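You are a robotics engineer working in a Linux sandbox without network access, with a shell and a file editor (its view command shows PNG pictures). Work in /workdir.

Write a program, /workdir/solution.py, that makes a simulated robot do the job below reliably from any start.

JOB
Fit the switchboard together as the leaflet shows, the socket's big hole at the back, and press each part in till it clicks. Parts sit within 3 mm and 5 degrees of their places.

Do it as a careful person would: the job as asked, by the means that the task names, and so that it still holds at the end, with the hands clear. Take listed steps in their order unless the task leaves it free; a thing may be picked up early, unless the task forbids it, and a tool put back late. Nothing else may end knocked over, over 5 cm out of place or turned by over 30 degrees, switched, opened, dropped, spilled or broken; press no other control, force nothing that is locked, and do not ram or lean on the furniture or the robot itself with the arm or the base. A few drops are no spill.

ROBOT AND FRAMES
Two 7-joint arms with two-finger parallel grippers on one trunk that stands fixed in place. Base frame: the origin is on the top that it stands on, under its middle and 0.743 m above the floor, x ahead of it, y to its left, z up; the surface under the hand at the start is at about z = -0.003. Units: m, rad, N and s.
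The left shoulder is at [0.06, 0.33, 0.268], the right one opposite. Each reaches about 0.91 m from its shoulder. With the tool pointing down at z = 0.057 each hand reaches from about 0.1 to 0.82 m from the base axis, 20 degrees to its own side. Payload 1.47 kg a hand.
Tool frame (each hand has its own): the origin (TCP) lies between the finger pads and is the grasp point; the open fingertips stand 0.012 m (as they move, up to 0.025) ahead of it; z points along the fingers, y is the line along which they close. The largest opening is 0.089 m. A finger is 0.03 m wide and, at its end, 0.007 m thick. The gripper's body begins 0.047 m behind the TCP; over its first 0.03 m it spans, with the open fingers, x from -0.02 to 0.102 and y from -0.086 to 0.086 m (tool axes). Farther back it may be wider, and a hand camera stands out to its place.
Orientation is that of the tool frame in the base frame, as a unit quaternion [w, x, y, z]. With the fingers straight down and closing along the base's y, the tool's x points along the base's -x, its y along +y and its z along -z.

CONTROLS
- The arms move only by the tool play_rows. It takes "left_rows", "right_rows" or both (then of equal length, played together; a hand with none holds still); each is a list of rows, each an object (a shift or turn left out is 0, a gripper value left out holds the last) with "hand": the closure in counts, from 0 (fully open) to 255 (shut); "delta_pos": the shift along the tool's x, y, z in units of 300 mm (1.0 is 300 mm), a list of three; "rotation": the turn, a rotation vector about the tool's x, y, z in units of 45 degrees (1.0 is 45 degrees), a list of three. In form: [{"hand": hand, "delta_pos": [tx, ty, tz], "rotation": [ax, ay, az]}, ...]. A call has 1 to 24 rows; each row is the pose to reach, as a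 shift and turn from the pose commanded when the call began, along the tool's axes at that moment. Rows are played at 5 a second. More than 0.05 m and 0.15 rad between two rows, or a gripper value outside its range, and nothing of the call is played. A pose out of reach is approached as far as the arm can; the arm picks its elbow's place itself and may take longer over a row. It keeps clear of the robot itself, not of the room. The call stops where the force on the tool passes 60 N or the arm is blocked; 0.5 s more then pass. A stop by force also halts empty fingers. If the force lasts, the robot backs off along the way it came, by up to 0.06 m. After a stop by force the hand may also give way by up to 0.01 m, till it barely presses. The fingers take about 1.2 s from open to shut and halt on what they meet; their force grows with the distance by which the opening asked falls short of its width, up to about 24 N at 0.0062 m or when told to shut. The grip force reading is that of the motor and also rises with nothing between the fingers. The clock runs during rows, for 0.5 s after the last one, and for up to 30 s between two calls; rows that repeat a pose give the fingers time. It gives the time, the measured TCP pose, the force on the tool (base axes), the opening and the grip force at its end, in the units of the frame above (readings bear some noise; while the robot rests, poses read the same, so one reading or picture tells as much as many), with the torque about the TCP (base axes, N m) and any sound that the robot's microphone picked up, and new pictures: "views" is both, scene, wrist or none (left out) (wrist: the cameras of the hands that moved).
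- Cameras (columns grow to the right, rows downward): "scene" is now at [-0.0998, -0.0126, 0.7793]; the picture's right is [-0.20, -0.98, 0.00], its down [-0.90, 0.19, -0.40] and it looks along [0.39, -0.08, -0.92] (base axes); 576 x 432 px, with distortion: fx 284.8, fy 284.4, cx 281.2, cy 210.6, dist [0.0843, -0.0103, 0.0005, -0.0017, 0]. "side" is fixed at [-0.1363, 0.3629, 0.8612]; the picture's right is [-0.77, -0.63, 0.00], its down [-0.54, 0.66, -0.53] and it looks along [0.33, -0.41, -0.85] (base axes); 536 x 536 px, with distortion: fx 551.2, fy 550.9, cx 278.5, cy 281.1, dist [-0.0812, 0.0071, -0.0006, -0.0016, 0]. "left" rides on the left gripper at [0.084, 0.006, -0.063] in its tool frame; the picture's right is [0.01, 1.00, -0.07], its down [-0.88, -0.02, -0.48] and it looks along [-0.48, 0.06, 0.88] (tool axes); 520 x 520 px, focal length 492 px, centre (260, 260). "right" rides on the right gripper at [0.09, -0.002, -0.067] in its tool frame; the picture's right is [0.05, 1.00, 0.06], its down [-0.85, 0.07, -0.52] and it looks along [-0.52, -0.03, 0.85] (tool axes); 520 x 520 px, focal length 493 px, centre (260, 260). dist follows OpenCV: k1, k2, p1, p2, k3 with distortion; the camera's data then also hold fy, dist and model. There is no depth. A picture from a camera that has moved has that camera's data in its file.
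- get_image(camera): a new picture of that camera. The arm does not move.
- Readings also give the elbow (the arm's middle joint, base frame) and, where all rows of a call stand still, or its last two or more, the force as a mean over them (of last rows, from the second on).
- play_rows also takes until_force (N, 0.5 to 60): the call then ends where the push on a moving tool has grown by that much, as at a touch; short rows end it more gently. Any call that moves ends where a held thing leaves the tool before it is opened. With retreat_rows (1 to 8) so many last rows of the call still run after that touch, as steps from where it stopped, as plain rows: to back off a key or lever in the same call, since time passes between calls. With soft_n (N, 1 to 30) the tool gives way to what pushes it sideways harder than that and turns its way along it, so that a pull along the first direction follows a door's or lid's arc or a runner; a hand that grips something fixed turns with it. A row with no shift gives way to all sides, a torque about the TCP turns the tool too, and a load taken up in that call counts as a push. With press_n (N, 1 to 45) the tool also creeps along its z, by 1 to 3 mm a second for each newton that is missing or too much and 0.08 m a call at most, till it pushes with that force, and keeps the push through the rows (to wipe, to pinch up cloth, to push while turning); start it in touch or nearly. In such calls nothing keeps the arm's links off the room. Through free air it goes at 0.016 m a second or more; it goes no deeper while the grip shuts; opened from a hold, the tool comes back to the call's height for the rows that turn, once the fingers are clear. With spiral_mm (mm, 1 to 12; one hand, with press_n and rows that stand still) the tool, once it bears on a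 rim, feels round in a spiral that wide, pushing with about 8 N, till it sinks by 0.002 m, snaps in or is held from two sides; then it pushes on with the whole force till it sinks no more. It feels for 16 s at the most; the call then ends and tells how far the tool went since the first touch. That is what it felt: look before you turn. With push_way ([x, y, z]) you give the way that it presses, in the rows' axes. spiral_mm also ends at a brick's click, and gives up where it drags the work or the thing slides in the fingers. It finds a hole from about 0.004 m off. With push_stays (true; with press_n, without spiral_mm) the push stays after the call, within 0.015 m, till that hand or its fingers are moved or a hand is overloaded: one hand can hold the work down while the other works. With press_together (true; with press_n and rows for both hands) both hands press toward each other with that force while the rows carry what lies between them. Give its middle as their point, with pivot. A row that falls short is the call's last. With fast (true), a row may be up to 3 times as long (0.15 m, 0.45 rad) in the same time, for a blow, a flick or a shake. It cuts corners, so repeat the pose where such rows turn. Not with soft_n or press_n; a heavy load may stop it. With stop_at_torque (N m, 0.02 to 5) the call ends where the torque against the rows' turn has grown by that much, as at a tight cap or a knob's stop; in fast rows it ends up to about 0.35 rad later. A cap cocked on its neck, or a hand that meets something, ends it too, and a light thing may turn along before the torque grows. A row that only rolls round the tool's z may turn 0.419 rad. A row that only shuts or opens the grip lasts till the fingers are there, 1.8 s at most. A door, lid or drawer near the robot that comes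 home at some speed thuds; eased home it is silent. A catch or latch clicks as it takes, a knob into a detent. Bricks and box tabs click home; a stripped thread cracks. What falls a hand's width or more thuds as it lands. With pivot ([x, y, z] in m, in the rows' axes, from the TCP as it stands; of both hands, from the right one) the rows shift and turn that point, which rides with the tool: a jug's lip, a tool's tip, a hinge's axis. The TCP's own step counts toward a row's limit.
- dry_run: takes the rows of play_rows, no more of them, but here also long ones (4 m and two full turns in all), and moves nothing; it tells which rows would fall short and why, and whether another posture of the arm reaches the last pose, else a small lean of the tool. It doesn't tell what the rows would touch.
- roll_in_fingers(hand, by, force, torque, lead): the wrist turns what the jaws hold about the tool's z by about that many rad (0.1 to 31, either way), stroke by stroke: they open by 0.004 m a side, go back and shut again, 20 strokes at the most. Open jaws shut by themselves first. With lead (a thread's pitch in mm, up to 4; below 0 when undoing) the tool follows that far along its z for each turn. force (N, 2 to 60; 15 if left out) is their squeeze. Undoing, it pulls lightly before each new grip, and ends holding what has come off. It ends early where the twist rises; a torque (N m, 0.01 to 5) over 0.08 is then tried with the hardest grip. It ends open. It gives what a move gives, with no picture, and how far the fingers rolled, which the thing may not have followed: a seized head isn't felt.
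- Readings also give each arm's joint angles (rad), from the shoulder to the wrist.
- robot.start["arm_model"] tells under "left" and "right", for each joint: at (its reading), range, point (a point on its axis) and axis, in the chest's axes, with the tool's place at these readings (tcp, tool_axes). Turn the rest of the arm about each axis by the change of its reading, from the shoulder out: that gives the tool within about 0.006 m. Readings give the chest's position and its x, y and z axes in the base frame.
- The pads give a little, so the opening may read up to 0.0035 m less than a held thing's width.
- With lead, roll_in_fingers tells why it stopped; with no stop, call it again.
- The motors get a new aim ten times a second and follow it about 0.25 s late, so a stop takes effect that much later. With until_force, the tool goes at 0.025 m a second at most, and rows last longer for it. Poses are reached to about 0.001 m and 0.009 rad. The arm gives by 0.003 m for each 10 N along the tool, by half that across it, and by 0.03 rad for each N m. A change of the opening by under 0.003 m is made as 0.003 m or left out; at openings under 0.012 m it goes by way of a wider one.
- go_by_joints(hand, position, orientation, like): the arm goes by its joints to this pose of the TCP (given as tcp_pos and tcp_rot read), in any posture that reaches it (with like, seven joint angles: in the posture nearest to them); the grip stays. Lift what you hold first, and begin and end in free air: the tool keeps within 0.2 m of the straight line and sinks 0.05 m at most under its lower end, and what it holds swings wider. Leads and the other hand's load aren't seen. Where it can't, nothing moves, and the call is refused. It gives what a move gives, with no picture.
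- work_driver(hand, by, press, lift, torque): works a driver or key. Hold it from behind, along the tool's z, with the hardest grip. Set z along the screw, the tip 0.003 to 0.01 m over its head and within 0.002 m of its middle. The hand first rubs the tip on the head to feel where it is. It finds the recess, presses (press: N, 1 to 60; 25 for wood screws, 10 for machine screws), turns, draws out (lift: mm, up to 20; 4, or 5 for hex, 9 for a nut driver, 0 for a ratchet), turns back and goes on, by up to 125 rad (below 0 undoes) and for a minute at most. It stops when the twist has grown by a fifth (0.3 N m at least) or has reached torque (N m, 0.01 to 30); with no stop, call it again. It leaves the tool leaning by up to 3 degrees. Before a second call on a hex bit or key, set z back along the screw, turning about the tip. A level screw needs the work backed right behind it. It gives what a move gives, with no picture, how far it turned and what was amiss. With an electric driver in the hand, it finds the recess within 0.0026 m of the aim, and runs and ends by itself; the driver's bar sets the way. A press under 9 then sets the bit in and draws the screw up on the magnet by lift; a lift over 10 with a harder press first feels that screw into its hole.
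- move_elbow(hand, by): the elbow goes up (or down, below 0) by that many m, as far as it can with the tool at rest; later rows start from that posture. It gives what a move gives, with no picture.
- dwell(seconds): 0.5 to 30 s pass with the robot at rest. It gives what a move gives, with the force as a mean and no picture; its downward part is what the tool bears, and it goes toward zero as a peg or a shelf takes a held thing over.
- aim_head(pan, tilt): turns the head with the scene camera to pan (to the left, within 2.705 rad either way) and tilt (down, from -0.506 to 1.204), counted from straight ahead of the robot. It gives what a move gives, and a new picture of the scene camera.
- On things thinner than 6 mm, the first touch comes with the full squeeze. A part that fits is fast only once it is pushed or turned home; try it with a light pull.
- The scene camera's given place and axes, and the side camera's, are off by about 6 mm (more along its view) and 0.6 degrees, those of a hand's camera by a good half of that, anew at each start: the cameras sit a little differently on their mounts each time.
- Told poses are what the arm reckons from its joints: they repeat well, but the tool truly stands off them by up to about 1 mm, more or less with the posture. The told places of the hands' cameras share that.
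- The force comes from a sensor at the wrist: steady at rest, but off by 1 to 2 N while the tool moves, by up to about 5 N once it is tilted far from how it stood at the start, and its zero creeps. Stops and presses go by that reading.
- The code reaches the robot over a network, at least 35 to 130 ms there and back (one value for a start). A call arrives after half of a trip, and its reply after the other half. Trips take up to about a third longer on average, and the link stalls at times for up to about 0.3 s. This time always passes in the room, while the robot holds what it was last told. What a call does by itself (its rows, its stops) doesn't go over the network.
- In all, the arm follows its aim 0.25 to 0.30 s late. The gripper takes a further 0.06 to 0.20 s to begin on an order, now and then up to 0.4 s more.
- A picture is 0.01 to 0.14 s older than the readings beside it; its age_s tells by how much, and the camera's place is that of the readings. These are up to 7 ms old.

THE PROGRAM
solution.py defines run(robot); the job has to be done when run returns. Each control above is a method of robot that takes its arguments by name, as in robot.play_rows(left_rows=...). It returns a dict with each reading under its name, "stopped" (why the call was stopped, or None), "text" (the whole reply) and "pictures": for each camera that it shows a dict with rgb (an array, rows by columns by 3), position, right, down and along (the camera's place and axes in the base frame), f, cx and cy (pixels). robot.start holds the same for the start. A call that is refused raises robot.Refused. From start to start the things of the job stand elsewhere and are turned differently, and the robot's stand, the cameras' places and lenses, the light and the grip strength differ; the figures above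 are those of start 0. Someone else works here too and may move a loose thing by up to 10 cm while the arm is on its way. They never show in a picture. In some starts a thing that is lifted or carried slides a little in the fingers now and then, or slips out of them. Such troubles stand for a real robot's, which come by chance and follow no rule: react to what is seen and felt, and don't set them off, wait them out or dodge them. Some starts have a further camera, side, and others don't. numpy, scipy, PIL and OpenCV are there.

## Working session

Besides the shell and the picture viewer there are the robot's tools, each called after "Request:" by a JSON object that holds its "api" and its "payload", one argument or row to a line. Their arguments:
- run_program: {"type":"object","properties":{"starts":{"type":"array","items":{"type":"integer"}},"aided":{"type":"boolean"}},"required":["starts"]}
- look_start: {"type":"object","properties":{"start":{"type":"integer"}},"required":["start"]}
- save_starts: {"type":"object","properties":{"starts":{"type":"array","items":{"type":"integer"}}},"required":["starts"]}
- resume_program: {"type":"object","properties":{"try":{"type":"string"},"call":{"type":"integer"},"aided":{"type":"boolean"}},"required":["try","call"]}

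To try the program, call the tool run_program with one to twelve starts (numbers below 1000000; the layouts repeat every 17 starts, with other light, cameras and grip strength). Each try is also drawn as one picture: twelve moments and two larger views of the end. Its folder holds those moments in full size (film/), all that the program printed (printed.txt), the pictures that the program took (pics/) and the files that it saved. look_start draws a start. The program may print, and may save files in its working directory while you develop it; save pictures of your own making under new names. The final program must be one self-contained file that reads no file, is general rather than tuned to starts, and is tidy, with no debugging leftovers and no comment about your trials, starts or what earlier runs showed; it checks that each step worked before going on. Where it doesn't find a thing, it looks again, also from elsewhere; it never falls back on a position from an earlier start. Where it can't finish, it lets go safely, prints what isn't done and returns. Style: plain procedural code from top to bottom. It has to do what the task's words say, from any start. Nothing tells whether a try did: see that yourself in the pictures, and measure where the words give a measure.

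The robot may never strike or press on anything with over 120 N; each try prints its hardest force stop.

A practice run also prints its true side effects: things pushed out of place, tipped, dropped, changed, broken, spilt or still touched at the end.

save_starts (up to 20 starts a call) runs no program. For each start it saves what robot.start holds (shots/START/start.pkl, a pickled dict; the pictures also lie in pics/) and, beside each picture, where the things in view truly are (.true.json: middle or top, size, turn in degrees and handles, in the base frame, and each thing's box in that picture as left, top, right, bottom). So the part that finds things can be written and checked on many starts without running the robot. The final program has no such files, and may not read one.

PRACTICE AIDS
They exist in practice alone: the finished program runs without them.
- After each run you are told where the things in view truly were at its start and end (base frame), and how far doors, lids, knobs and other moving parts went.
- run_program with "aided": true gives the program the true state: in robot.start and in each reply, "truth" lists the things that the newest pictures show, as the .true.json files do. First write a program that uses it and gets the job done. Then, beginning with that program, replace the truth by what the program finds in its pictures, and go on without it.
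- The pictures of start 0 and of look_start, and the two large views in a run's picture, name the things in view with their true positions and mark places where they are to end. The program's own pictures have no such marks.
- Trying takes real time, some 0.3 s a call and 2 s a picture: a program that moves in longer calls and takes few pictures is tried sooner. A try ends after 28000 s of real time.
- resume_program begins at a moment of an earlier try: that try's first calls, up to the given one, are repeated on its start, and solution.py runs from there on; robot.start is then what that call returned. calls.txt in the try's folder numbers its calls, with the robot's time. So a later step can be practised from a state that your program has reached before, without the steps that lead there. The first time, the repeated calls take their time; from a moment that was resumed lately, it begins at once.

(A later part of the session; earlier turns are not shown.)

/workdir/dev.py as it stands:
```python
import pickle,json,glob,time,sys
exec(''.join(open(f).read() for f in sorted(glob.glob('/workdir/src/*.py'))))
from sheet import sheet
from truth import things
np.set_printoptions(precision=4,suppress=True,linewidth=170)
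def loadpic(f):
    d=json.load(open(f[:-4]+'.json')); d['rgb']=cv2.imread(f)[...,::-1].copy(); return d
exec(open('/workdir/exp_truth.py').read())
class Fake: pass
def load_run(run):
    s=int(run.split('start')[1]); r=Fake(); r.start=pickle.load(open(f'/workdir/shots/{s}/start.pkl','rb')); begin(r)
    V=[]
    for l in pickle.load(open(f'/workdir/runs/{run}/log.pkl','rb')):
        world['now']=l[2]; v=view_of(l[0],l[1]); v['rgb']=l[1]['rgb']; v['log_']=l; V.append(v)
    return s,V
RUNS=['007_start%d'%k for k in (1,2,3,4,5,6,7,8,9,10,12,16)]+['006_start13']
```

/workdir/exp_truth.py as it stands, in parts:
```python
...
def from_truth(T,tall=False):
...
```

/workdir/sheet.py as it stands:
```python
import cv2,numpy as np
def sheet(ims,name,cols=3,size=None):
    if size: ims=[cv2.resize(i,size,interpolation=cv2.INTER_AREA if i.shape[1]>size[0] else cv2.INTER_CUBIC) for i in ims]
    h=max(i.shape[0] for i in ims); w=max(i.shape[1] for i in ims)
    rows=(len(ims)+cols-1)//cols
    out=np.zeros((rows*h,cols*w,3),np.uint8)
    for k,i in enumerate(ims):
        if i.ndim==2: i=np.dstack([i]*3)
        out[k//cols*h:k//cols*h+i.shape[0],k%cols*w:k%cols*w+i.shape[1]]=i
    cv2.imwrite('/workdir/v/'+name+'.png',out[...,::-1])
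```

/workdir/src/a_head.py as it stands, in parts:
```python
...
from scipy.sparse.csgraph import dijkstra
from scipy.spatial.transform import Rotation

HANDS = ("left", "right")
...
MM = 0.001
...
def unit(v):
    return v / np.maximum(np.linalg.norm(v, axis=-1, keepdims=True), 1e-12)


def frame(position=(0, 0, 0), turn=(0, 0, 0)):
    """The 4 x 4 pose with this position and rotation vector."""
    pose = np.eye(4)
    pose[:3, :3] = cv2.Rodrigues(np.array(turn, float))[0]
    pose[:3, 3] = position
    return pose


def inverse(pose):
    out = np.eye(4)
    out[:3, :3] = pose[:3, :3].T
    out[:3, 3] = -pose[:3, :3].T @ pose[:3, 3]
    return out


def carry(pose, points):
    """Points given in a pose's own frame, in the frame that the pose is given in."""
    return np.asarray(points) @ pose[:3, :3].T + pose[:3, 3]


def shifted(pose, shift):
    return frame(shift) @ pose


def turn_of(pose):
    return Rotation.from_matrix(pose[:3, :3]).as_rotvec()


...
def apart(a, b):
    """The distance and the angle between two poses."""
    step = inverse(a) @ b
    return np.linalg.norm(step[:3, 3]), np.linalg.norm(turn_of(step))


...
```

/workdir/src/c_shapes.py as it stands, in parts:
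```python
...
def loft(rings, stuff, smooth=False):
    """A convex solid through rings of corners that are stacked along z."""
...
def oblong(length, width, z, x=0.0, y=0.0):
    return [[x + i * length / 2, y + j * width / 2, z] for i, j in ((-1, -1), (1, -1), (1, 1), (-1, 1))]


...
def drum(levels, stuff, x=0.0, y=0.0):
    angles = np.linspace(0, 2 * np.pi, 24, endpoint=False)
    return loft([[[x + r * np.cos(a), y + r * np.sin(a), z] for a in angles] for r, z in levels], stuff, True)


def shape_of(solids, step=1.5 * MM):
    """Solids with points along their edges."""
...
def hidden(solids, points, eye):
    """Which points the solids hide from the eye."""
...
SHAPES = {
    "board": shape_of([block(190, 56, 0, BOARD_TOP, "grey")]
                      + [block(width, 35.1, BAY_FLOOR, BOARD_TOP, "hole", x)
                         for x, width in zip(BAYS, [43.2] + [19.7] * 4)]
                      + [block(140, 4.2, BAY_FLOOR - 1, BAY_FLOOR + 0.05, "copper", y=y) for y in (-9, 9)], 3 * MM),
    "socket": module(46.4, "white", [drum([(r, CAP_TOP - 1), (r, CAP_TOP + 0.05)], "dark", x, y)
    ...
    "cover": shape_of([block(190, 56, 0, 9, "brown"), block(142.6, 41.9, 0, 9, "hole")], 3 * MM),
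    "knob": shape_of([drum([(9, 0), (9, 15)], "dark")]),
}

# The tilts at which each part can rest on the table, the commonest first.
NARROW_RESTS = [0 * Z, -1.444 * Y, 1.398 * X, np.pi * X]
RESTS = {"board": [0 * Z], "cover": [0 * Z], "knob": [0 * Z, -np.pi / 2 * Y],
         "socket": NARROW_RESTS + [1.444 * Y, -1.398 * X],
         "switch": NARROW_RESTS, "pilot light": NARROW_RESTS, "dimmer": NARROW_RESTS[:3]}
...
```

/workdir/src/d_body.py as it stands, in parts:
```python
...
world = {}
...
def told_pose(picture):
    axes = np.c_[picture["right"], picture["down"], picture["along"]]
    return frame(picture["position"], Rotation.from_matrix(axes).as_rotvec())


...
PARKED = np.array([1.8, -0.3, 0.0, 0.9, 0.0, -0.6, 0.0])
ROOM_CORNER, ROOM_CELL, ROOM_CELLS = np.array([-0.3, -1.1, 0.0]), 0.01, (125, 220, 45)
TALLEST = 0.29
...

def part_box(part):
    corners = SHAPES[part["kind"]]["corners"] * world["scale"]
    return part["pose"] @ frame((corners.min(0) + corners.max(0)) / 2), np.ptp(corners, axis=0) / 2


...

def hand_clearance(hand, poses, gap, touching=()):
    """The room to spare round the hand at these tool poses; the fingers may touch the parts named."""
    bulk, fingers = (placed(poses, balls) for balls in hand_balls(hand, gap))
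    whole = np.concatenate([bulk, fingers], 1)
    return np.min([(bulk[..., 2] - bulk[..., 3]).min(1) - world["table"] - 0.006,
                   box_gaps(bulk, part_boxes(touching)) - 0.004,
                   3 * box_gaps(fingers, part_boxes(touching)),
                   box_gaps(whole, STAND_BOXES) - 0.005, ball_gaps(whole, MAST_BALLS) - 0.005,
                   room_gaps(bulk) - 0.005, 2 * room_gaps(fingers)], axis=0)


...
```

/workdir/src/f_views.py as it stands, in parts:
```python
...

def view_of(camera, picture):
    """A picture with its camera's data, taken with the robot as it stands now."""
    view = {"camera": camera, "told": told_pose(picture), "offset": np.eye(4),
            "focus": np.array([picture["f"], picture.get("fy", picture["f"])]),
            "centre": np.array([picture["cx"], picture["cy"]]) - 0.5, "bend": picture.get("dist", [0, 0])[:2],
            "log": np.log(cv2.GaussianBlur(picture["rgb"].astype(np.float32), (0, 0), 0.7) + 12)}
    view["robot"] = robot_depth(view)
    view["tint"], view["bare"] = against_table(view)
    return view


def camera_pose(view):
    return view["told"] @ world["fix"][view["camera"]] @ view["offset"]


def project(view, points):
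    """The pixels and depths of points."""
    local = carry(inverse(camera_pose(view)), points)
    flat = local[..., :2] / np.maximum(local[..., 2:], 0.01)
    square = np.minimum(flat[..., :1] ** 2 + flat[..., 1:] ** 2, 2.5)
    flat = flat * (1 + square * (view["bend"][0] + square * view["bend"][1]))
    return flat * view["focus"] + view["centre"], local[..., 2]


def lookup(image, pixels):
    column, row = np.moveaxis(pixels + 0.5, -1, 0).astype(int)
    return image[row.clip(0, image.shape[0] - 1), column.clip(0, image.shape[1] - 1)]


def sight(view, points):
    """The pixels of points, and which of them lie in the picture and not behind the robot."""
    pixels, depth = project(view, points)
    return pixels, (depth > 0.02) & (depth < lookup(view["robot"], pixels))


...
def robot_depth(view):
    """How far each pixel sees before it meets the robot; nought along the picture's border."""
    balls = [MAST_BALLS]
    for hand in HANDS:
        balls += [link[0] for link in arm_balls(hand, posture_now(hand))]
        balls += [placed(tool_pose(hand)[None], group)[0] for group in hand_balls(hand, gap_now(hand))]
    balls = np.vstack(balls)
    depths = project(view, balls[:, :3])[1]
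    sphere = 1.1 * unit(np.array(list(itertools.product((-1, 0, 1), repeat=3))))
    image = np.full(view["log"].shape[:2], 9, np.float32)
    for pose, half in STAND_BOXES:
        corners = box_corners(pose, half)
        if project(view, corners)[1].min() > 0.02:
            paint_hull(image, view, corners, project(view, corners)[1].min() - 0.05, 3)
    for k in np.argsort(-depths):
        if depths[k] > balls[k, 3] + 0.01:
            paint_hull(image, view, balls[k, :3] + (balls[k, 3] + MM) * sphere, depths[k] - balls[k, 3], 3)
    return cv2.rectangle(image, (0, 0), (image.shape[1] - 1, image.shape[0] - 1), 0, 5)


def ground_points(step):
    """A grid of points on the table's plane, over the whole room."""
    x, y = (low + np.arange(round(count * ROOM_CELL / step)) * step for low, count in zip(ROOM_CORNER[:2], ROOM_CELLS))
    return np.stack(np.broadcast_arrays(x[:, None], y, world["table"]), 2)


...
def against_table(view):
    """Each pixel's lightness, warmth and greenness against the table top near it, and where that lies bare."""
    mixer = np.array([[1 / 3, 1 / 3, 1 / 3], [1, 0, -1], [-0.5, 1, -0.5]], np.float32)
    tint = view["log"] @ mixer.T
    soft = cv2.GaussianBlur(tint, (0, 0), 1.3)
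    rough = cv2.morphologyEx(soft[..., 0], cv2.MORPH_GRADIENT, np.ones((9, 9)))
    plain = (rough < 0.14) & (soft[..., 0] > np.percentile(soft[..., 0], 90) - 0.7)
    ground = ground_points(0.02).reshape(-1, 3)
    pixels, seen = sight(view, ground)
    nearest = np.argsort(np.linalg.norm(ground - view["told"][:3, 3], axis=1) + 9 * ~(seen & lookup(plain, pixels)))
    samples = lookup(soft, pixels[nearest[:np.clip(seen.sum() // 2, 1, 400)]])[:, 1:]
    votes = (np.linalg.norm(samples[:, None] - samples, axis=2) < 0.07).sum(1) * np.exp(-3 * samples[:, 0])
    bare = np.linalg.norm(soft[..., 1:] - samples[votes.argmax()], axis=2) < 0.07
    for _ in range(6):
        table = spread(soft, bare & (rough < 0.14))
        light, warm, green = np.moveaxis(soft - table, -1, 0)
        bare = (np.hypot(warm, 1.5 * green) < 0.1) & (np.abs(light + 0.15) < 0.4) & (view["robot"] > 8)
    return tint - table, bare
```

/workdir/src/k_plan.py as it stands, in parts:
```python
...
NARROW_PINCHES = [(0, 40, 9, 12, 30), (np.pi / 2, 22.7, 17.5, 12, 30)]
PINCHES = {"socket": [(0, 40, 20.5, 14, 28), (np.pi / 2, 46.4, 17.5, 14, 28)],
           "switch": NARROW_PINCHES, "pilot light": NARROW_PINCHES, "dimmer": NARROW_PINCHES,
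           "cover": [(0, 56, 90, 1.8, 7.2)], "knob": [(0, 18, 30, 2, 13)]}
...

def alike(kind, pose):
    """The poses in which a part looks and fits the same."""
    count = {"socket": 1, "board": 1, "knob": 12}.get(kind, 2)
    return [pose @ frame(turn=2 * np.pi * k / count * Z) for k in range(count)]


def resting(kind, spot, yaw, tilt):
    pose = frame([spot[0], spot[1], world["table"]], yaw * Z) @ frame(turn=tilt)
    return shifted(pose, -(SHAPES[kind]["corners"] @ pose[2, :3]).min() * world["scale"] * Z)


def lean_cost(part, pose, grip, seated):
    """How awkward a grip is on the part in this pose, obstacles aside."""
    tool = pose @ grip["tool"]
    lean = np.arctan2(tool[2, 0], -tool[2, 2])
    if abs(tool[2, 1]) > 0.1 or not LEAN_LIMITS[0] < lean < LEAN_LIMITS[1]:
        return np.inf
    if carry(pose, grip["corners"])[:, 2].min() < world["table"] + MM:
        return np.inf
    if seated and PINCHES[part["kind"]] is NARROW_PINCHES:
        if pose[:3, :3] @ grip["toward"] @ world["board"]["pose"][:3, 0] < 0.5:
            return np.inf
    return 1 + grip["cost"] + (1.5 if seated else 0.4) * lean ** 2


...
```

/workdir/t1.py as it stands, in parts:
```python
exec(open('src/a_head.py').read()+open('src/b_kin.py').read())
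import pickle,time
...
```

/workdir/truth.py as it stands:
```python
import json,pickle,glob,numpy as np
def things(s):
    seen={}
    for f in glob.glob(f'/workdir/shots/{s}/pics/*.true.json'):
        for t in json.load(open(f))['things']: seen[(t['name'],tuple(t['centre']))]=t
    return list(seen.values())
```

View /workdir/v/a.png

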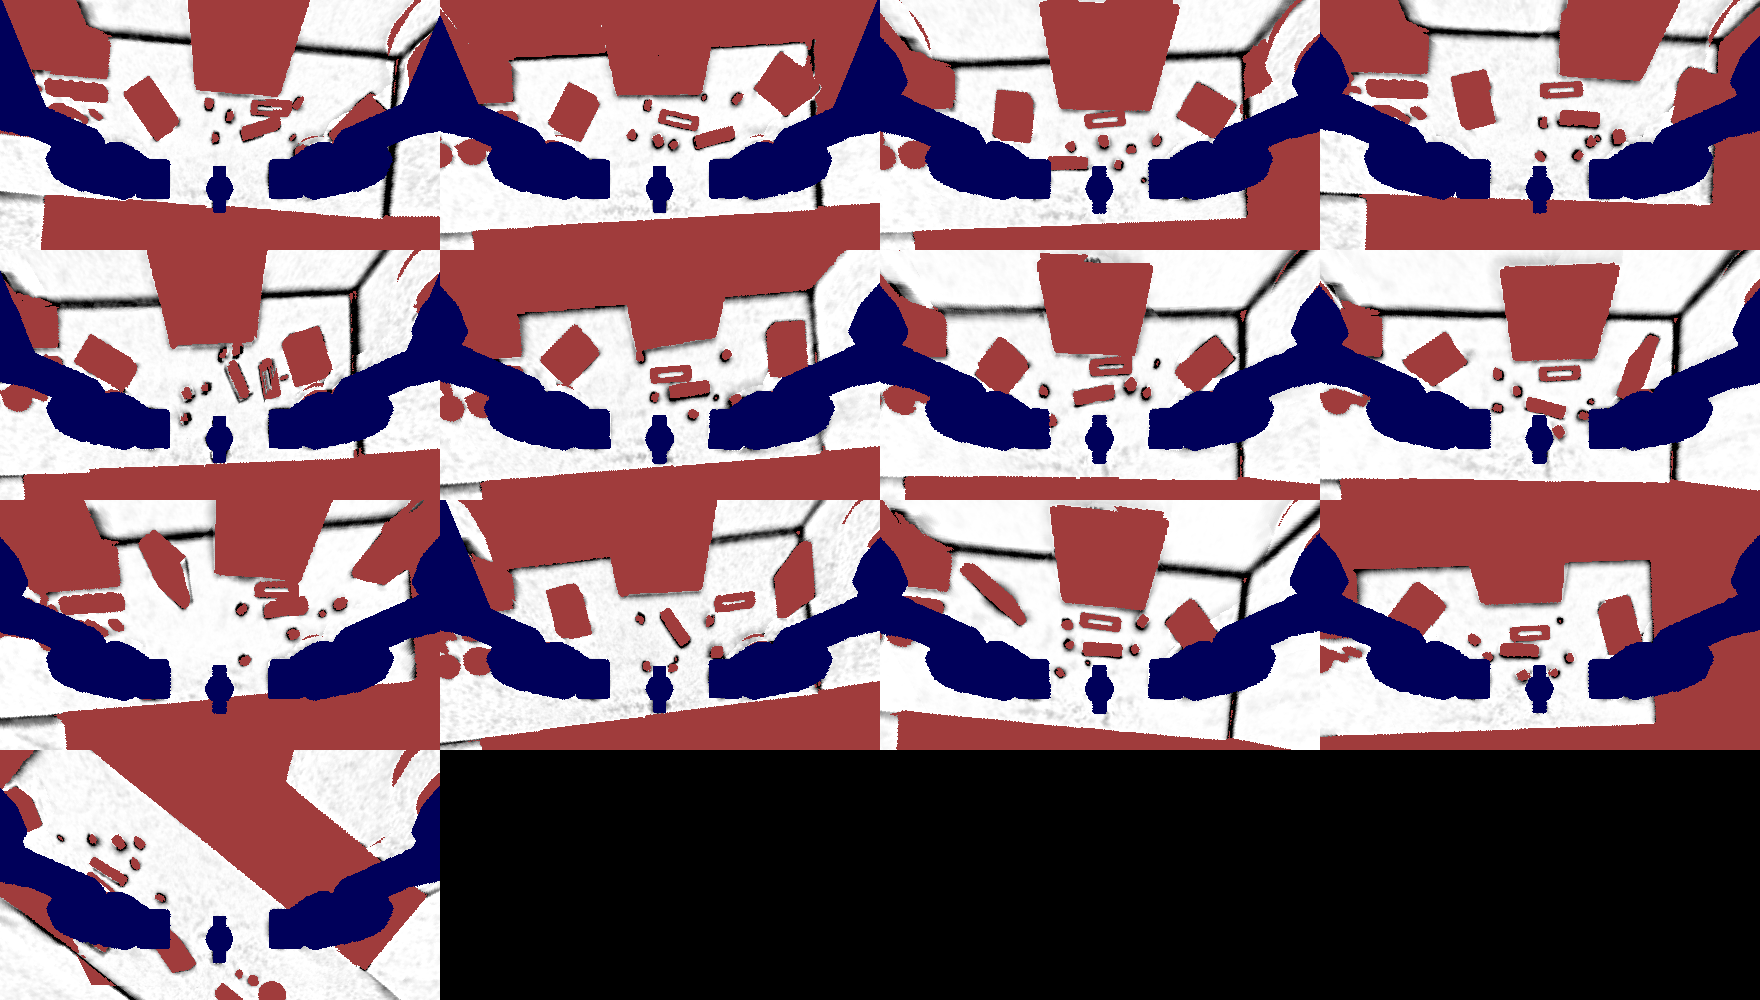

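```bash
cd /workdir && cat > src/g_fit.py <<'E'
# ---------------------------------------------------------------- fitting shapes to edges in pictures

def size_of(part):
    return part.get("scale", world["scale"])


def corners_of(part):
    return carry(part["pose"], SHAPES[part["kind"]]["corners"] * size_of(part))


def foot_of(part):
    corners = corners_of(part)
    return np.r_[part_box(part)[0][:2, 3], corners[:, 2].min()]


def covered(parts, points, eye):
    """Which points the parts hide from the eye."""
    flags = np.zeros(len(points), bool)
    for part in parts:
        back = inverse(part["pose"])
        flags |= hidden(SHAPES[part["kind"]]["solids"], carry(back, points) / size_of(part),
                        carry(back, eye) / size_of(part))
    return flags


def edges_in(view, parts, others, span):
    """The parts' visible edge points, their shift across the edge in pixels for each m that they move,
    and the picture's contrast across the edge in half-pixel steps from -span to span."""
    eye, points, tangents = camera_pose(view)[:3, 3], [], []
    for part in parts:
        shape = SHAPES[part["kind"]]
        sightline = carry(inverse(part["pose"]), eye) / size_of(part) - shape["points"]
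        first, second = ((sightline * shape[face]).sum(1) > 0 for face in ("first", "second"))
        shown = ~shape["faint"] | (first != second)
        points.append(carry(part["pose"], shape["points"][shown] * size_of(part)))
        tangents.append(shape["tangents"][shown] @ part["pose"][:3, :3].T)
    points, tangents = np.vstack(points), np.vstack(tangents)
    pixels, seen = sight(view, points)
    rates = np.stack([project(view, points + 1e-5 * axis)[0] - pixels for axis in (X, Y, Z)], 2) / 1e-5
    along = np.einsum("nij,nj->ni", rates, tangents)
    seen &= ~covered(list(parts) + list(others), points, eye) & (np.abs((unit(eye - points) * tangents).sum(1)) < 0.93)
    if seen.sum() < 20:
        return None
    points, pixels, rates, along = points[seen], pixels[seen], rates[seen], unit(along[seen])
    across = along[:, ::-1] * [1, -1]
    line = pixels[:, None] + np.arange(-2 * span - 1, 2 * span + 2)[:, None] / 2 * across[:, None]
    shades = sum(cv2.remap(view["log"], (line + k * along[:, None]).astype(np.float32), None, cv2.INTER_CUBIC,
                           borderMode=cv2.BORDER_REPLICATE) for k in (-1.5, 0, 1.5)) / 3
    contrast = np.linalg.norm(shades[:, 2:] - shades[:, :-2], axis=2)
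    return points, np.einsum("ni,nij->nj", across, rates), contrast


def crests(contrast):
    """The strength, from 0 to 1, of the edges that the contrast profiles cross."""
    crest = np.zeros_like(contrast)
    crest[:, 1:-1] = (contrast[:, 1:-1] >= contrast[:, :-2]) & (contrast[:, 1:-1] > contrast[:, 2:])
    return crest * contrast ** 2 / (contrast ** 2 + 0.05 ** 2)


def nearest_edges(contrast, span):
    """How many pixels off the likeliest edge lies on each profile, and the trust in it."""
    offsets = np.arange(-2 * span, 2 * span + 1) / 2
    strength = crests(contrast)
    rows, best = np.arange(len(contrast)), (strength * np.exp(-(offsets / span) ** 2))[:, 1:-1].argmax(1) + 1
    before, at, after = (contrast[rows, best + k] for k in (-1, 0, 1))
    miss = offsets[best] + (0.25 * (before - after) / np.minimum(before - 2 * at + after, -1e-6)).clip(-0.5, 0.5)
    return miss, strength[rows, best] / (1 + (3 * miss / span) ** 2)


def leverage(points, rates, pivot, axes):
    """The edges' shift for a body's shift along and turn about the axes, and for its growth."""
    arms = points - pivot
    return np.c_[rates @ axes, np.cross(arms, rates) @ axes, (arms * rates).sum(1)]


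def nudge(parts, pivot, axes, change):
    motion = frame(pivot + axes @ change[:3], axes @ change[3:6]) @ frame(-pivot)
    for part in parts:
        part["pose"] = motion @ shifted(part["pose"], change[6] * (part["pose"][:3, 3] - pivot))
        if "scale" in part:
            part["scale"] *= 1 + change[6]


def fit(view, parts, doubt, others=(), axes=np.eye(3)):
    """Copies of the parts moved as one body onto the picture's edges, and how well they then match, from 0 to 1.

    The doubt tells how far they may be off: along and about the axes, and in size."""
    parts, doubt, total = [dict(part) for part in parts], np.array(doubt), np.zeros(7)
    for width, span in ((1, 40), (0.5, 20), (0.25, 10), (0, 4), (0, 3), (0, 2), (0, 2)):
        edges = edges_in(view, parts, others, span)
        if edges is None:
            return parts, 0.0
        points, rates, contrast = edges
        pivot = foot_of(parts[0])
        levers = leverage(points, rates, pivot, axes) * doubt
        if width:
            trials = world["random"].normal(0, width, (1200, 7)) * np.linspace(0, 1.5, 1200)[:, None]
            some = np.linspace(0, len(points) - 1, min(len(points), 250)).astype(int)
            blur = max(1.5, 0.25 * width * np.linalg.norm(levers, axis=1).mean())
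            nearness = (ndimage.gaussian_filter1d(crests(contrast[some]), blur) * 2.5 * blur).clip(0, 1)
            steps = (2 * (trials @ levers[some].T + span)).round().astype(int).clip(0, 4 * span)
            merits = nearness[np.arange(len(some)), steps].mean(1) - 0.004 * ((trials + total) ** 2) @ (doubt > 0)
            change = trials[merits.argmax()]
        else:
            miss, trust = nearest_edges(contrast, span)
            weighted = levers.T * trust / span ** 2
            change = np.linalg.solve(weighted @ levers + np.eye(7), weighted @ miss - total)
        total += change
        nudge(parts, pivot, axes, change * doubt)
    return parts, crests(contrast)[:, 2:-2].max(1).mean()


def calibrate(sightings):
    """Fit the table's height, the parts' size and places and the hands' cameras to (view, part) pairs together."""
    views = list({id(view): view for view, _ in sightings}.values())
    parts = list({id(part): part for _, part in sightings}.values())
    first = {id(thing): 14 + 6 * k for k, thing in enumerate(views + parts)}
    doubt = np.r_[0.01, 0.06, np.tile(np.repeat([0.004, 0.007], 3), 2),
                  np.tile(np.repeat([0.0004, 0.001], 3), len(views)), np.full(6 * len(parts), 0.05)]
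    for span in (0, 0, 4, 3, 2, 2):
        settings = [world["fix"][hand] for hand in HANDS] + [view["offset"] for view in views]
        state = np.concatenate([[world["table"] + 0.004, world["scale"] - 1]]
                               + [np.r_[pose[:3, 3], turn_of(pose)] for pose in settings] + [np.zeros(6 * len(parts))])
        normal, pull = np.diag(doubt ** -2), -state / doubt ** 2
        for view, part in sightings:
            pass
E
cat > t9.py <<'E'
from dev import *
# fit from the true poses and gather the colours of the stuffs
S={}; ims=[]; Q={}
rng=np.random.default_rng(0)
def samples(kind):
    out=[]
    for so in SHAPES[kind]['solids']:
        for f,n in zip(so['faces'],so['normals']):
            if so['stuff']=='hole' and n[2]<.9: continue
            A=np.linalg.norm(np.cross(f-f[0],np.roll(f,-1,0)-f[0]).sum(0))/2
            for _ in range(rng.poisson(A/(4*MM)**2)): out.append((rng.dirichlet(np.ones(len(f))*.6)@f+n*.0003,n,so['stuff']))
    return [np.array(a) for a in zip(*out)]
SM={k:samples(k) for k in SHAPES}
for r in RUNS:
    s,V=load_run(r); from_truth(things(s))
    for v in V[3:]:
        for p in world['parts']:
            if not sight(v,corners_of(p))[1].all(): continue
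            t=time.time(); (f,),q=fit(v,[p],[.006,.006,0,0,0,.05,0]); dt=time.time()-t
            Q.setdefault(p['kind'],[]).append(q)
            P,N,st=SM[p['kind']]; W=carry(f['pose'],P*world['scale']); eye=camera_pose(v)[:3,3]
            ok=~covered([f],W,eye)&((unit(eye-W)*(N@f['pose'][:3,:3].T)).sum(1)>.35)
            if p['kind'] in('board','cover'): ok&=(st=='hole')|(abs(P[:,1])>.022)|(abs(P[:,0])>.073)|(st=='copper')
            if q>.45:
                for k in set(st[ok]): S.setdefault(p['kind']+' '+k,[]).append(np.median(lookup(v['tint'],project(v,W[ok&(st==k)])[0]),0))
            if q<.62:
                uv=project(v,edges_in(v,[f],[],2)[0])[0]; lo=uv.min(0)-8; z=200/(np.ptp(uv,axis=0).max()+16)
                I=cv2.warpAffine(v['rgb'],np.array([[z,0,-lo[0]*z],[0,z,-lo[1]*z]]),(200,200),flags=cv2.INTER_CUBIC)
                for a in (uv-lo)*z: I[int(a[1]),int(a[0])]=(255,255,0)
                cv2.putText(I,f'{s} {q:.2f}',(2,14),0,.5,(255,255,0),1); ims.append(I)
print(dt)
for k,q in Q.items(): print(k,len(q),np.percentile(q,[0,10,50,90]).round(2))
for k,a in sorted(S.items()): print(k.ljust(18),len(a),*np.percentile(a,[0,10,50,90,100],axis=0).T.round(2))
if ims: sheet(ims[:32],'a',8)
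E
python t9.py
```

```text
0.009768009185791016
switch 59 [0.78 0.83 0.92 0.96]
pilot light 28 [0.83 0.88 0.96 0.98]
dimmer 35 [0.8  0.84 0.91 0.96]
cover 26 [0.82 0.85 0.93 0.97]
board 18 [0.73 0.81 0.92 0.95]
socket 27 [0.61 0.75 0.96 0.99]
knob 30 [0.49 0.96 0.98 0.99]
board copper       18 [-0.21 -0.18  0.09  0.22  0.31] [0.68 0.72 0.97 1.09 1.13] [-0.07 -0.05 -0.    0.08  0.13]
board grey         18 [-0.19 -0.16 -0.03  0.11  0.16] [0.09 0.13 0.18 0.24 0.25] [-0.06 -0.05 -0.01  0.03  0.04]
board hole         18 [-0.52 -0.51 -0.42 -0.2  -0.14] [0.18 0.19 0.25 0.34 0.38] [-0.07 -0.05 -0.03  0.02  0.05]
cover brown        26 [-0.6  -0.53 -0.39 -0.11  0.17] [0.39 0.46 0.77 0.88 0.97] [-0.17 -0.12 -0.08 -0.02  0.06]
cover hole         26 [-0.05 -0.04 -0.02 -0.01 -0.01] [0.   0.   0.   0.01 0.01] [-0. -0. -0.  0.  0.]
dimmer blue        35 [-0.87 -0.74 -0.21  0.02  0.27] [-0.72 -0.61 -0.41 -0.22 -0.11] [-0.12 -0.08 -0.03  0.06  0.12]
dimmer dark        35 [-0.97 -0.88 -0.69 -0.54 -0.38] [0.07 0.13 0.19 0.27 0.29] [-0.07 -0.06 -0.01  0.02  0.02]
dimmer steel       35 [-0.71 -0.57 -0.36 -0.13  0.08] [-0.04 -0.01  0.06  0.15  0.21] [-0.08 -0.06 -0.01  0.02  0.03]
knob dark          30 [-1.07 -1.04 -0.69 -0.21 -0.06] [-0.03  0.04  0.19  0.3   0.35] [-0.09 -0.06 -0.03  0.02  0.04]
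pilot light dark   28 [-0.92 -0.85 -0.66 -0.49 -0.44] [0.13 0.15 0.19 0.27 0.3 ] [-0.07 -0.06 -0.01  0.02  0.03]
pilot light red    28 [-0.74 -0.68 -0.37  0.12  0.26] [0.47 0.59 1.07 1.26 1.31] [-0.96 -0.55 -0.38 -0.17 -0.06]
socket dark        27 [-1.35 -1.12 -0.65 -0.54 -0.33] [-0.11  0.05  0.21  0.27  0.36] [-0.06 -0.05 -0.01  0.03  0.05]
socket white       27 [0.25 0.31 0.41 0.53 0.56] [0.14 0.2  0.25 0.32 0.34] [-0.05 -0.04 -0.01  0.05  0.06]
switch dark        59 [-1.02 -0.89 -0.68 -0.45 -0.4 ] [0.14 0.15 0.2  0.28 0.31] [-0.08 -0.06 -0.02  0.02  0.04]
switch white       59 [-0.39  0.02  0.33  0.54  0.59] [0.1  0.18 0.26 0.34 0.39] [-0.08 -0.05 -0.    0.04  0.05]
```

View /workdir/v/a.png

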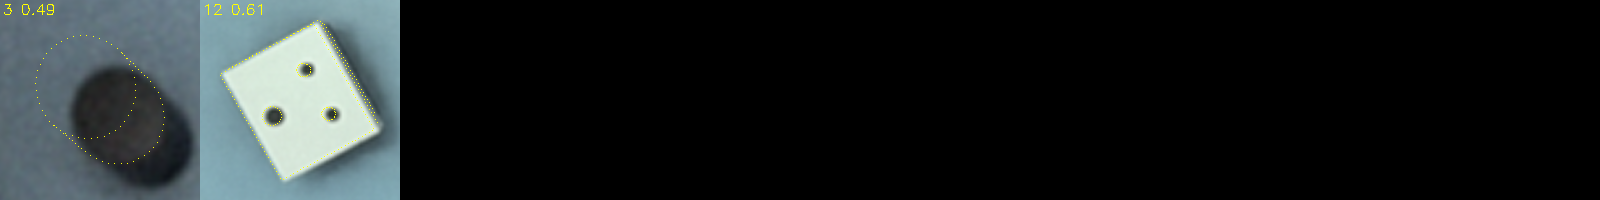

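```bash
cd /workdir && python - <<'E'
s=open('src/f_views.py').read()
old=s[s.index("def view_of"):s.index("def lookup")]
s=s.replace(old,'''def view_of(camera, picture):
    """A picture freed of distortion, with its camera's data, taken with the robot as it stands now."""
    lens = np.array([[picture["f"], 0, picture["cx"] - 0.5], [0, picture.get("fy", picture["f"]), picture["cy"] - 0.5], Z])
    shades = cv2.GaussianBlur(picture["rgb"].astype(np.float32), (0, 0), 0.7) + 12
    shades = cv2.undistort(shades, lens, np.array(picture.get("dist", np.zeros(5)), float))
    view = {"camera": camera, "told": told_pose(picture), "offset": np.eye(4), "lens": lens,
            "shades": np.maximum(shades, 12) / np.float32(np.percentile(shades, 80))}
    inside = ndimage.minimum_filter(shades[..., 0], 7, mode="constant") > 11
    view["robot"] = robot_depth(view) * inside
    view["tint"], view["bare"] = against_table(view)
    return view


def camera_pose(view):
    return view["told"] @ world["fix"][view["camera"]] @ view["offset"]


def project(view, points):
    """The pixels and depths of points."""
    local = carry(inverse(camera_pose(view)), points) @ view["lens"].T
    return local[..., :2] / np.maximum(local[..., 2:], 0.01), local[..., 2]


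''')
s=s.replace('view["log"].shape[:2]','view["shades"].shape[:2]').replace('view["log"] @','np.log(view["shades"]) @')
s=s.replace('return cv2.rectangle(image, (0, 0), (image.shape[1] - 1, image.shape[0] - 1), 0, 5)','return image')
open('src/f_views.py','w').write(s)

s=open('src/g_fit.py').read()
s=s.replace('view["log"]','view["shades"]')
s=s[:s.index("def fit(view")]+'''def settle(views, parts, doubt, others, axes):
    """One try at a fit: a random search that narrows, then least squares."""
    parts, total = [dict(part) for part in parts], np.zeros(7)
    for width, span in ((1, 40), (0.5, 20), (0.25, 10), (0, 4), (0, 3), (0, 2), (0, 2)):
        edges = [found for found in (edges_in(view, parts, others, span) for view in views) if found]
        if not edges:
            return parts, 0.0
        points, rates, contrast = map(np.vstack, zip(*edges))
        pivot = foot_of(parts[0])
        levers = leverage(points, rates, pivot, axes) * doubt
        if width:
            trials = world["random"].normal(0, width, (1200, 7)) * np.linspace(0, 1.5, 1200)[:, None]
            some = np.linspace(0, len(points) - 1, min(len(points), 250)).astype(int)
            blur = max(1.5, 0.25 * width * np.linalg.norm(levers, axis=1).mean())
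            nearness = (ndimage.gaussian_filter1d(crests(contrast[some]), blur) * 2.5 * blur).clip(0, 1)
            steps = (2 * (trials @ levers[some].T + span)).round().astype(int).clip(0, 4 * span)
            merits = nearness[np.arange(len(some)), steps].mean(1) - 0.004 * ((trials + total) ** 2) @ (doubt > 0)
            change = trials[merits.argmax()]
        else:
            miss, trust = nearest_edges(contrast, span)
            weighted = levers.T * trust / span ** 2
            change = np.linalg.solve(weighted @ levers + np.eye(7), weighted @ miss - total)
        total += change
        nudge(parts, pivot, axes, change * doubt)
    return parts, crests(contrast)[:, 2:-2].max(1).mean()


def fit(views, parts, doubt, others=(), axes=np.eye(3), tries=3):
    """Copies of the parts moved as one body onto the pictures' edges, and how well they then match, from 0 to 1.

    The doubt tells how far they may be off: along and about the axes, and in size."""
    return max((settle(views, parts, np.array(doubt), others, axes) for _ in range(tries)), key=lambda found: found[1])


def traced(view, part):
    """Points on the part's edges, each with the plane through the camera in which it is seen, and the trust in it."""
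    (seen,), match = fit([view], [part], [0.006, 0.006, 0.004, 0.01, 0.01, 0.02, 0], others_than([part]))
    edges = edges_in(view, [seen], others_than([part]), 3)
    if match < 0.55 or not edges:
        return None
    points, rates, contrast = edges
    miss, trust = nearest_edges(contrast, 3)
    rays = points - camera_pose(view)[:3, 3]
    planes = (rates - (miss / (rays ** 2).sum(1))[:, None] * rays) @ camera_pose(view)[:3, :3]
    return carry(inverse(seen["pose"]), points) / world["scale"], planes, trust


def calibrate(views):
    """Fit the table's height, the parts' size and places and the hand cameras' mounts to the pictures together."""
    parts = others_than([])
    traces = {(v, p): traced(view, part) for v, view in enumerate(views) for p, part in enumerate(parts)
              if sight(view, corners_of(part))[1].mean() > 0.6}
    doubt = np.r_[0.01, 0.06, np.tile(np.repeat([0.004, 0.007], 3), 2),
                  np.tile(np.repeat([0.0004, 0.001], 3), len(views)), np.full(3 * len(parts), 0.05)]
    for _ in range(4):
        settings = [world["fix"][hand] for hand in HANDS] + [view["offset"] for view in views]
        state = np.r_[world["table"] + 0.004, world["scale"] - 1,
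                      np.ravel([(pose[:3, 3], turn_of(pose)) for pose in settings]), np.zeros(3 * len(parts))]
        normal, pull = np.diag(doubt ** -2), -state / doubt ** 2
        for v, p in filter(traces.get, traces):
            local, planes, trust = traces[v, p]
            camera, points = camera_pose(views[v]), carry(parts[p]["pose"], local * world["scale"])
            rates = planes @ camera[:3, :3].T
            of_part = leverage(points, rates, foot_of(parts[p]), np.eye(3))
            of_camera = -leverage(points, rates, camera[:3, 3], camera[:3, :3])[:, :6]
            levers = np.c_[of_part[:, [2, 6]], of_camera, of_camera, of_part[:, [0, 1, 5]]]
            columns = np.r_[0, 1, 2 + 6 * HANDS.index(views[v]["camera"]) + np.arange(6), 14 + 6 * v + np.arange(6),
                            14 + 6 * len(views) + 3 * p + np.arange(3)]
            normal[np.ix_(columns, columns)] += levers.T * trust / 4 @ levers
            pull[columns] += levers.T * trust / 4 @ (rates * (camera[:3, 3] - points)).sum(1)
        (rise, growth), shifts, moves = np.split(np.linalg.solve(normal, pull), [2, 14 + 6 * len(views)])
        for pose, shift in zip(settings, shifts.reshape(-1, 2, 3)):
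            pose[:] = pose @ frame(*shift)
        for part, (x, y, turn) in zip(parts, moves.reshape(-1, 3)):
            nudge([part], foot_of(part), np.eye(3), np.array([x, y, rise, 0, 0, turn, growth]))
        world["table"] += rise
        world["scale"] *= 1 + growth


'''
s=s.replace('''def size_of(part):
    return part.get("scale", world["scale"])


''','')
open('src/g_fit.py','w').write(s)

s=open('src/d_body.py').read()
old=s[s.index("def part_box(part)"):s.index("def hand_clearance")]
s=s.replace(old,'''def size_of(part):
    return part.get("scale", world["scale"])


def part_box(part):
    corners = SHAPES[part["kind"]]["corners"] * size_of(part)
    return part["pose"] @ frame((corners.min(0) + corners.max(0)) / 2), np.ptp(corners, axis=0) / 2


def others_than(parts):
    """The other parts whose places are known and that no hand holds."""
    skipped = [id(part) for part in parts] + [id(held["part"]) for held in world["held"].values() if held]
    return [part for part in world["parts"] if part["pose"] is not None and id(part) not in skipped]


def part_boxes(apart_from=()):
    return [part_box(part) for part in others_than(apart_from)]


''').replace('np.array([-0.3, -1.1, 0.0]), 0.01, (125, 220, 45)','np.array([-0.5, -1.15, 0.0]), 0.01, (145, 230, 45)')
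open('src/d_body.py','w').write(s)
s=open('src/c_shapes.py').read()
s=s.replace('''    "knob": shape_of([drum([(9, 0), (9, 15)], "dark")]),
''','''    "knob": shape_of([drum([(9, 0), (9, 15)], "dark")]),
    "leaflet": shape_of([loft([oblong(420, 192.6, 0), oblong(420, 1, 265.4, y=30)], "paper")], 8 * MM),
''').replace('RESTS = {"board": [0 * Z], ','RESTS = {"leaflet": [0 * Z], "board": [0 * Z], ')
open('src/c_shapes.py','w').write(s)
s=open('src/k_plan.py').read()
old=s[s.index("def alike"):s.index("def lean_cost")]
open('src/k_plan.py','w').write(s.replace(old,''))
open('src/h_find.py','w').write('''# ---------------------------------------------------------------- finding things in pictures

'''+old+'''def ramp(values, low, high):
    return ((values - low) / (high - low)).clip(0, 1)


def likeness(view, stuff):
    """How much each pixel looks like the stuff, from 0 to 1."""
    light, warm = view["tint"][..., 0], view["tint"][..., 1]
    neutral = ramp(warm, 0.6, 0.4)
    if stuff == "table":
        return view["bare"] * ramp(warm, 0.14, 0.04)
    if stuff == "dark":
        return neutral * ramp(warm, -0.25, -0.05) * np.maximum(ramp(light, -0.1, -0.5), 0.3 * ~view["bare"])
    if stuff == "white":
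        return neutral * ramp(warm, 0.02, 0.12) * ramp(light, -0.55, 0.25)
    if stuff == "grey":
        return neutral * ramp(warm, 0.02, 0.1) * ramp(light, 0.45, 0.2) * ramp(light, -1.0, -0.2)
    if stuff == "paper":
        return ~view["bare"] * (0.4 + 0.6 * ramp(light, -0.6, -0.1))
    if stuff == "hole":
        return np.maximum(ramp(warm, 0.2, 0.5), ramp(light, 0.1, -0.5))
    return ramp(warm, 0, -0.18) if stuff == "blue" else ramp(warm, 0.28, 0.55)


def probes_of(kind, tilt, inset):
    """For each stuff, points with their normals that show it on a resting part or on the table round it."""
    shape, found = SHAPES[kind], {}
    for solid in shape["solids"]:
        for face, normal in zip(solid["faces"], solid["normals"]):
            area = np.linalg.norm(np.cross(face, np.roll(face, -1, 0)).sum(0)) / 2
            a, b, d = face[[0, len(face) // 4, -len(face) // 4]]
            points = a + world["random"].random((int(area / inset ** 2), 2)) @ [b - a, d - a] + 0.1 * MM * normal
            points = points[cdist(points, shape["points"][~shape["faint"]]).min(1) > inset]
            hollow = ~hidden(shape["solids"], points, points - MM * normal)
            points = points[~hidden(shape["solids"], points, points + MM * normal) & (hollow == (solid["stuff"] == "hole"))]
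            if solid["stuff"] != "hole" or normal[2] > 0.5:
                stuff = "table" if (kind, solid["stuff"]) == ("cover", "hole") else solid["stuff"]
                found.setdefault(stuff, []).extend((point, normal) for point in points)
    pose, probes = resting(kind, (0, 0), 0, tilt), {"table": []}
    corners = carry(pose, shape["corners"] * world["scale"])
    centre, (length, width, height) = (corners.min(0) + corners.max(0)) / 2, np.ptp(corners, axis=0)
    for stuff, pairs in found.items():
        pairs = [(carry(pose, point * world["scale"]) - centre, pose[:3, :3] @ normal)
                 for point, normal in pairs if pose[2, :3] @ normal > -0.5]
        if len(pairs) > 3:
            probes[stuff] = pairs[::1 + len(pairs) // 24]
    for x, y in itertools.product((-1, 0, 1), repeat=2):
        out = unit(np.array([x, y, 0.0]))
        for side in (-1, 1) if x or y else ():
            probes["table"].append((np.array([x * length, y * width, side * height]) / 2 + 2.2 * inset * out,
                                    unit(2.2 * inset * Z - side * height * out) + 0.2 * Z))
    return centre, {stuff: np.array(pairs) for stuff, pairs in probes.items()}


def guesses(views, kind, tilt, count, near=None):
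    """The poses of a resting part that suit the pictures' colours best, each with a score from 0 to 1."""
    inset = 0.02 if kind == "leaflet" else 0.0025
    centre, probes = probes_of(kind, tilt, inset)
    length = np.ptp(SHAPES[kind]["corners"], axis=0).max()
    spots = ground_points(0.003 + length / 50).reshape(-1, 3) * [1, 1, 0] + centre[2] * Z
    if near is not None:
        spots = spots[np.linalg.norm(spots[:, :2] - near[0][:2], axis=1) < near[1]]
    layers = [{stuff: np.where(view["robot"] > 8, likeness(view, stuff), -1).astype(np.float32) for stuff in probes}
              for view in views]
    promise = np.zeros(len(spots))
    for view, layer in zip(views, layers):
        pixels, seen = sight(view, spots)
        size = 1 + int(view["lens"][0, 0] * (0.02 + 0.4 * length) / (camera_pose(view)[2, 3] - world["table"]))
        shares = [np.minimum(cv2.blur(image.clip(0, 1), (size, size)), 0.3) for image in layer.values()]
        promise = np.maximum(promise, seen * lookup(np.prod(shares, axis=0), pixels))
    spots = spots[np.argsort(-promise)[:min(2500, (promise > 0).sum())]]
    if not len(spots):
        return []
    yaws = np.arange(0, 2 * np.pi / (1 if tilt.any() else len(alike(kind, np.eye(4)))), 0.08 if length > 0.1 else 0.22)
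    scores = np.array([colour_scores(views, layers, probes, spots, yaw) for yaw in yaws])
    best, found = scores.max(0), []
    while len(found) < count and best.max() > 0:
        k = best.argmax()
        turn = frame(spots[k], yaws[scores[:, k].argmax()] * Z)
        found.append((best[k], turn @ frame(-centre) @ resting(kind, (0, 0), 0, tilt)))
        best[np.linalg.norm(spots - spots[k], axis=1) < 0.01 + 0.3 * length] = 0
    return found


def colour_scores(views, layers, probes, spots, yaw):
    scores = np.ones(len(spots))
    for stuff, pairs in probes.items():
        points, normals = (pairs @ frame(turn=yaw * Z)[:3, :3].T).transpose(1, 0, 2)
        agreed, weighed = 0.3, 0.5
        for view, layer in zip(views, layers):
            camera, image = camera_pose(view), layer[stuff]
            to_picture = view["lens"] @ camera[:3, :3].T
            column, row, depth = ((to_picture @ (spots - camera[:3, 3]).T).astype(np.float32)[:, :, None]
                                  + (to_picture @ points.T).astype(np.float32)[:, None])
            depth = np.maximum(depth, 0.001)
            values = image[(row / depth + 0.5).clip(0, image.shape[0] - 1).astype(np.int32),
                           (column / depth + 0.5).clip(0, image.shape[1] - 1).astype(np.int32)]
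            facing = (unit(camera[:3, 3] - spots) @ normals.T).clip(0, None)
            facing *= np.where(values < 0, 0.5 / len(views), 1)
            agreed = agreed + (facing * np.where(values < 0, 0.3, values)).sum(1)
            weighed = weighed + facing.sum(1)
        scores *= agreed / weighed
    return scores ** (1 / len(probes))


def detect(view, kind, tilts, near=None):
    """Where parts of a kind rest in a picture, the surest first: (colour score, edge match, pose)."""
    found = []
    for tilt in tilts:
        for score, pose in guesses([view], kind, tilt, 3, near):
            if score > 0.45:
                turns = {"socket": 4, "board": 2}.get(kind, 1) if not tilt.any() else 1
                options = [{"kind": kind, "pose": pose @ frame(turn=2 * np.pi * k / turns * Z), "scale": world["scale"]}
                           for k in range(turns)]
                doubt = [0.004, 0.004, 0, 0, 0, 0.04 if kind in ("board", "cover") else 0.15, world["size doubt"]]
                (part,), match = max((fit([view], [option], doubt) for option in options), key=lambda one: one[1])
                found.append((score, match, part))
    return sorted(found, key=lambda one: -one[0] * one[1])


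''')
s=open('src/h_find.py').read().replace('{"socket": 1, "board": 1, "knob": 12}','{"socket": 1, "board": 1, "leaflet": 1, "knob": 12}'); open('src/h_find.py','w').write(s)
s=open('src/a_head.py').read().replace('from scipy.spatial.transform','from scipy.spatial.distance import cdist\nfrom scipy.spatial.transform'); open('src/a_head.py','w').write(s)
s=open('src/d_body.py').read().replace('''    for hand in HANDS:
        world["aim"]''','''    world["size doubt"] = 0.05
    for hand in HANDS:
        world["aim"]'''); open('src/d_body.py','w').write(s)
E
cat > t9.py <<'E'
from dev import *
R=[]
for r in RUNS[int(sys.argv[1])::2]:
    s,V=load_run(r); from_truth(things(s)); T=[(p['kind'],foot_of(p),p['pose'],corners_of(p)) for p in world['parts']]; world['scale']=1.; world['table']=-.004
    t=time.time()
    for i,v in enumerate(V):
        if i<3: continue
        for k in RESTS:
            if k=='leaflet': continue
            D=detect(v,k,[RESTS[k][PINCHES.get(k) is NARROW_PINCHES]]); hit=set()
            for sc,m,p in D:
                j=[j for j,a in enumerate(T) if a[0]==k and np.linalg.norm(a[1]-foot_of(p))<.022]; hit|=set(j)
                ang=min(apart(a,T[j[0]][2])[1] for a in alike(k,p['pose'])) if j else 9
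                R.append((s,i,k,sc,m,ang,sight(v,corners_of(p))[1].mean(),p))
            for j,a in enumerate(T):
                if a[0]==k and j not in hit and sight(v,a[3])[1].mean()>.9: print('missed',s,i,k)
    print(s,(time.time()-t)/(len(V)-3))
pickle.dump(R,open(f'det{sys.argv[1]}.pkl','wb'))
E
export OMP_NUM_THREADS=1 OPENBLAS_NUM_THREADS=1; python t9.py 0 & python t9.py 1; wait
cat > t10.py <<'E'
import pickle,numpy as np
R=pickle.load(open('det0.pkl','rb'))+pickle.load(open('det1.pkl','rb'))
for k in sorted({r[2] for r in R}):
    A=[r for r in R if r[2]==k and r[6]>.8]
    f=lambda L:' '.join(f'{r[0]}.{r[1]}:{r[3]:.2f}/{r[4]:.2f}'+('*' if .27<r[5]<9 else '') for r in L)
    good=sorted([r for r in A if r[5]<.27],key=lambda r:r[3]*r[4]); bad=sorted([r for r in A if r[5]>=.27],key=lambda r:-r[3]*r[4])
    print(k,len(good),'\n  worst true',f(good[:7]),'\n  best false',f(bad[:7]))
E
python t10.py
```

```text
2 3.41325048605601
missed 4 7 knob
4 3.202515443166097
6 3.188106870651245
8 3.5170212586720786
missed 10 5 knob
10 3.5059117873509726
16 3.130025577545166
missed 1 7 switch
missed 1 8 switch
1 3.450885772705078
3 3.2706199169158934
5 3.1348371505737305
7 3.4646790822347007
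missed 9 5 board
9 3.419402241706848
12 3.29718025525411
13 3.179829478263855
board 29 
  worst true 7.4:0.77/0.42 13.3:0.79/0.48 6.6:0.77/0.81 9.4:0.79/0.79 16.4:0.73/0.86 5.3:0.83/0.76 6.7:0.84/0.79 
  best false 3.4:0.80/0.79* 9.5:0.84/0.66 9.5:0.80/0.57 13.4:0.69/0.55 8.8:0.66/0.56 10.6:0.74/0.50 12.3:0.71/0.52
cover 26 
  worst true 2.6:0.62/0.71 16.4:0.63/0.96 7.6:0.84/0.85 3.6:0.85/0.84 3.5:0.85/0.84 13.4:0.77/0.93 6.6:0.79/0.92 
  best false 5.4:0.53/0.33 5.6:0.71/0.22 8.8:0.56/0.27 3.5:0.73/0.20 5.6:0.70/0.19 6.6:0.61/0.21 10.5:0.63/0.20
dimmer 59 
  worst true 9.4:0.57/0.24 13.4:0.59/0.25 1.5:0.54/0.28 10.4:0.61/0.28 1.6:0.60/0.30 10.6:0.61/0.30 4.5:0.64/0.29 
  best false 10.5:0.85/0.36* 1.4:0.64/0.45* 8.3:0.70/0.38 4.8:0.55/0.48 6.5:0.61/0.42* 3.6:0.86/0.29* 8.5:0.78/0.32*
knob 28 
  worst true 12.3:0.78/0.96 6.7:0.88/0.92 16.7:0.90/0.93 7.7:0.96/0.87 6.6:0.93/0.90 16.6:0.97/0.88 6.5:0.97/0.89 
  best false 16.7:0.82/0.74 6.3:0.80/0.74 16.6:0.80/0.64 10.5:0.76/0.67 12.7:0.77/0.66 4.7:0.78/0.63 2.4:0.83/0.58
pilot light 39 
  worst true 4.3:0.66/0.23 10.5:0.54/0.29 13.3:0.65/0.28 9.3:0.64/0.31 4.5:0.61/0.45 9.5:0.73/0.43 1.5:0.66/0.55 
  best false 9.6:0.71/0.85 10.4:0.66/0.91 1.7:0.65/0.89 10.3:0.56/0.90 8.5:0.69/0.55* 16.7:0.61/0.61 7.8:0.69/0.53
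socket 27 
  worst true 3.4:0.62/0.38 3.6:0.87/0.66 7.6:0.72/0.94 3.3:0.88/0.78 3.4:0.91/0.76 4.8:0.85/0.84 12.7:0.86/0.85 
  best false 8.3:0.89/0.73* 6.7:0.81/0.71* 8.8:0.77/0.67 4.8:0.72/0.62 6.7:0.73/0.61 16.6:0.68/0.64 4.7:0.70/0.62
switch 66 
  worst true 13.3:0.65/0.34 2.3:0.70/0.42 3.7:0.73/0.47 1.3:0.65/0.54 4.6:0.74/0.55 8.6:0.77/0.53 7.7:0.75/0.64 
  best false 3.3:0.86/0.88 10.5:0.75/0.89 1.5:0.66/0.88 1.7:0.81/0.68 4.4:0.66/0.83 9.3:0.62/0.87 12.8:0.84/0.63*
```

```bash
cd /workdir && cat >> dev.py <<'E'
def crop(v,parts,text='',size=200,others=(),pad=12):
    e=edges_in(v,parts,list(others),2); uv=project(v,e[0] if e else corners_of(parts[0]))[0]; w=np.ptp(uv,axis=0).max()+2*pad; lo=(uv.min(0)+uv.max(0))/2-w/2; z=size/w
    I=cv2.warpAffine(np.uint8((v['shades']*170).clip(0,255)),np.array([[z,0,-lo[0]*z],[0,z,-lo[1]*z]]),(size,size),flags=cv2.INTER_CUBIC)
    for a in (uv-lo)*z: I[int(a[1]+.5),int(a[0]+.5)]=(255,255,0)
    cv2.putText(I,text,(2,12),0,.42,(0,255,0),1); return I
E
cat > t10.py <<'E'
from dev import *
R=pickle.load(open('det0.pkl','rb'))+pickle.load(open('det1.pkl','rb'))
ims=[]; n=0
for r in RUNS:
    s,V=load_run(r); from_truth(things(s)); T=[(p['kind'],foot_of(p),p['pose'],corners_of(p)) for p in world['parts']]
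    for i,v in enumerate(V):
        if i<3: continue
        A=sorted([r for r in R if r[:2]==(s,i)],key=lambda r:-r[3]*r[4])
        for a in T:
            if sight(v,a[3])[1].mean()<.9: continue
            n+=1
            B=[r for r in A if np.linalg.norm(foot_of(r[7])-a[1])<.022]
            if not B: ims.append(crop(v,[dict(kind=a[0],pose=a[2])],f'{s}.{i} none'))
            elif B[0][2]!=a[0] or B[0][5]>.27 or B[0][4]<.72: ims.append(crop(v,[B[0][7]],f'{s}.{i} {B[0][2][:5]} {B[0][3]:.2f} {B[0][4]:.2f}'))
print(n,len(ims)); sheet(ims[:32],'a',8)
E
python t10.py
```

```text
238 16
```

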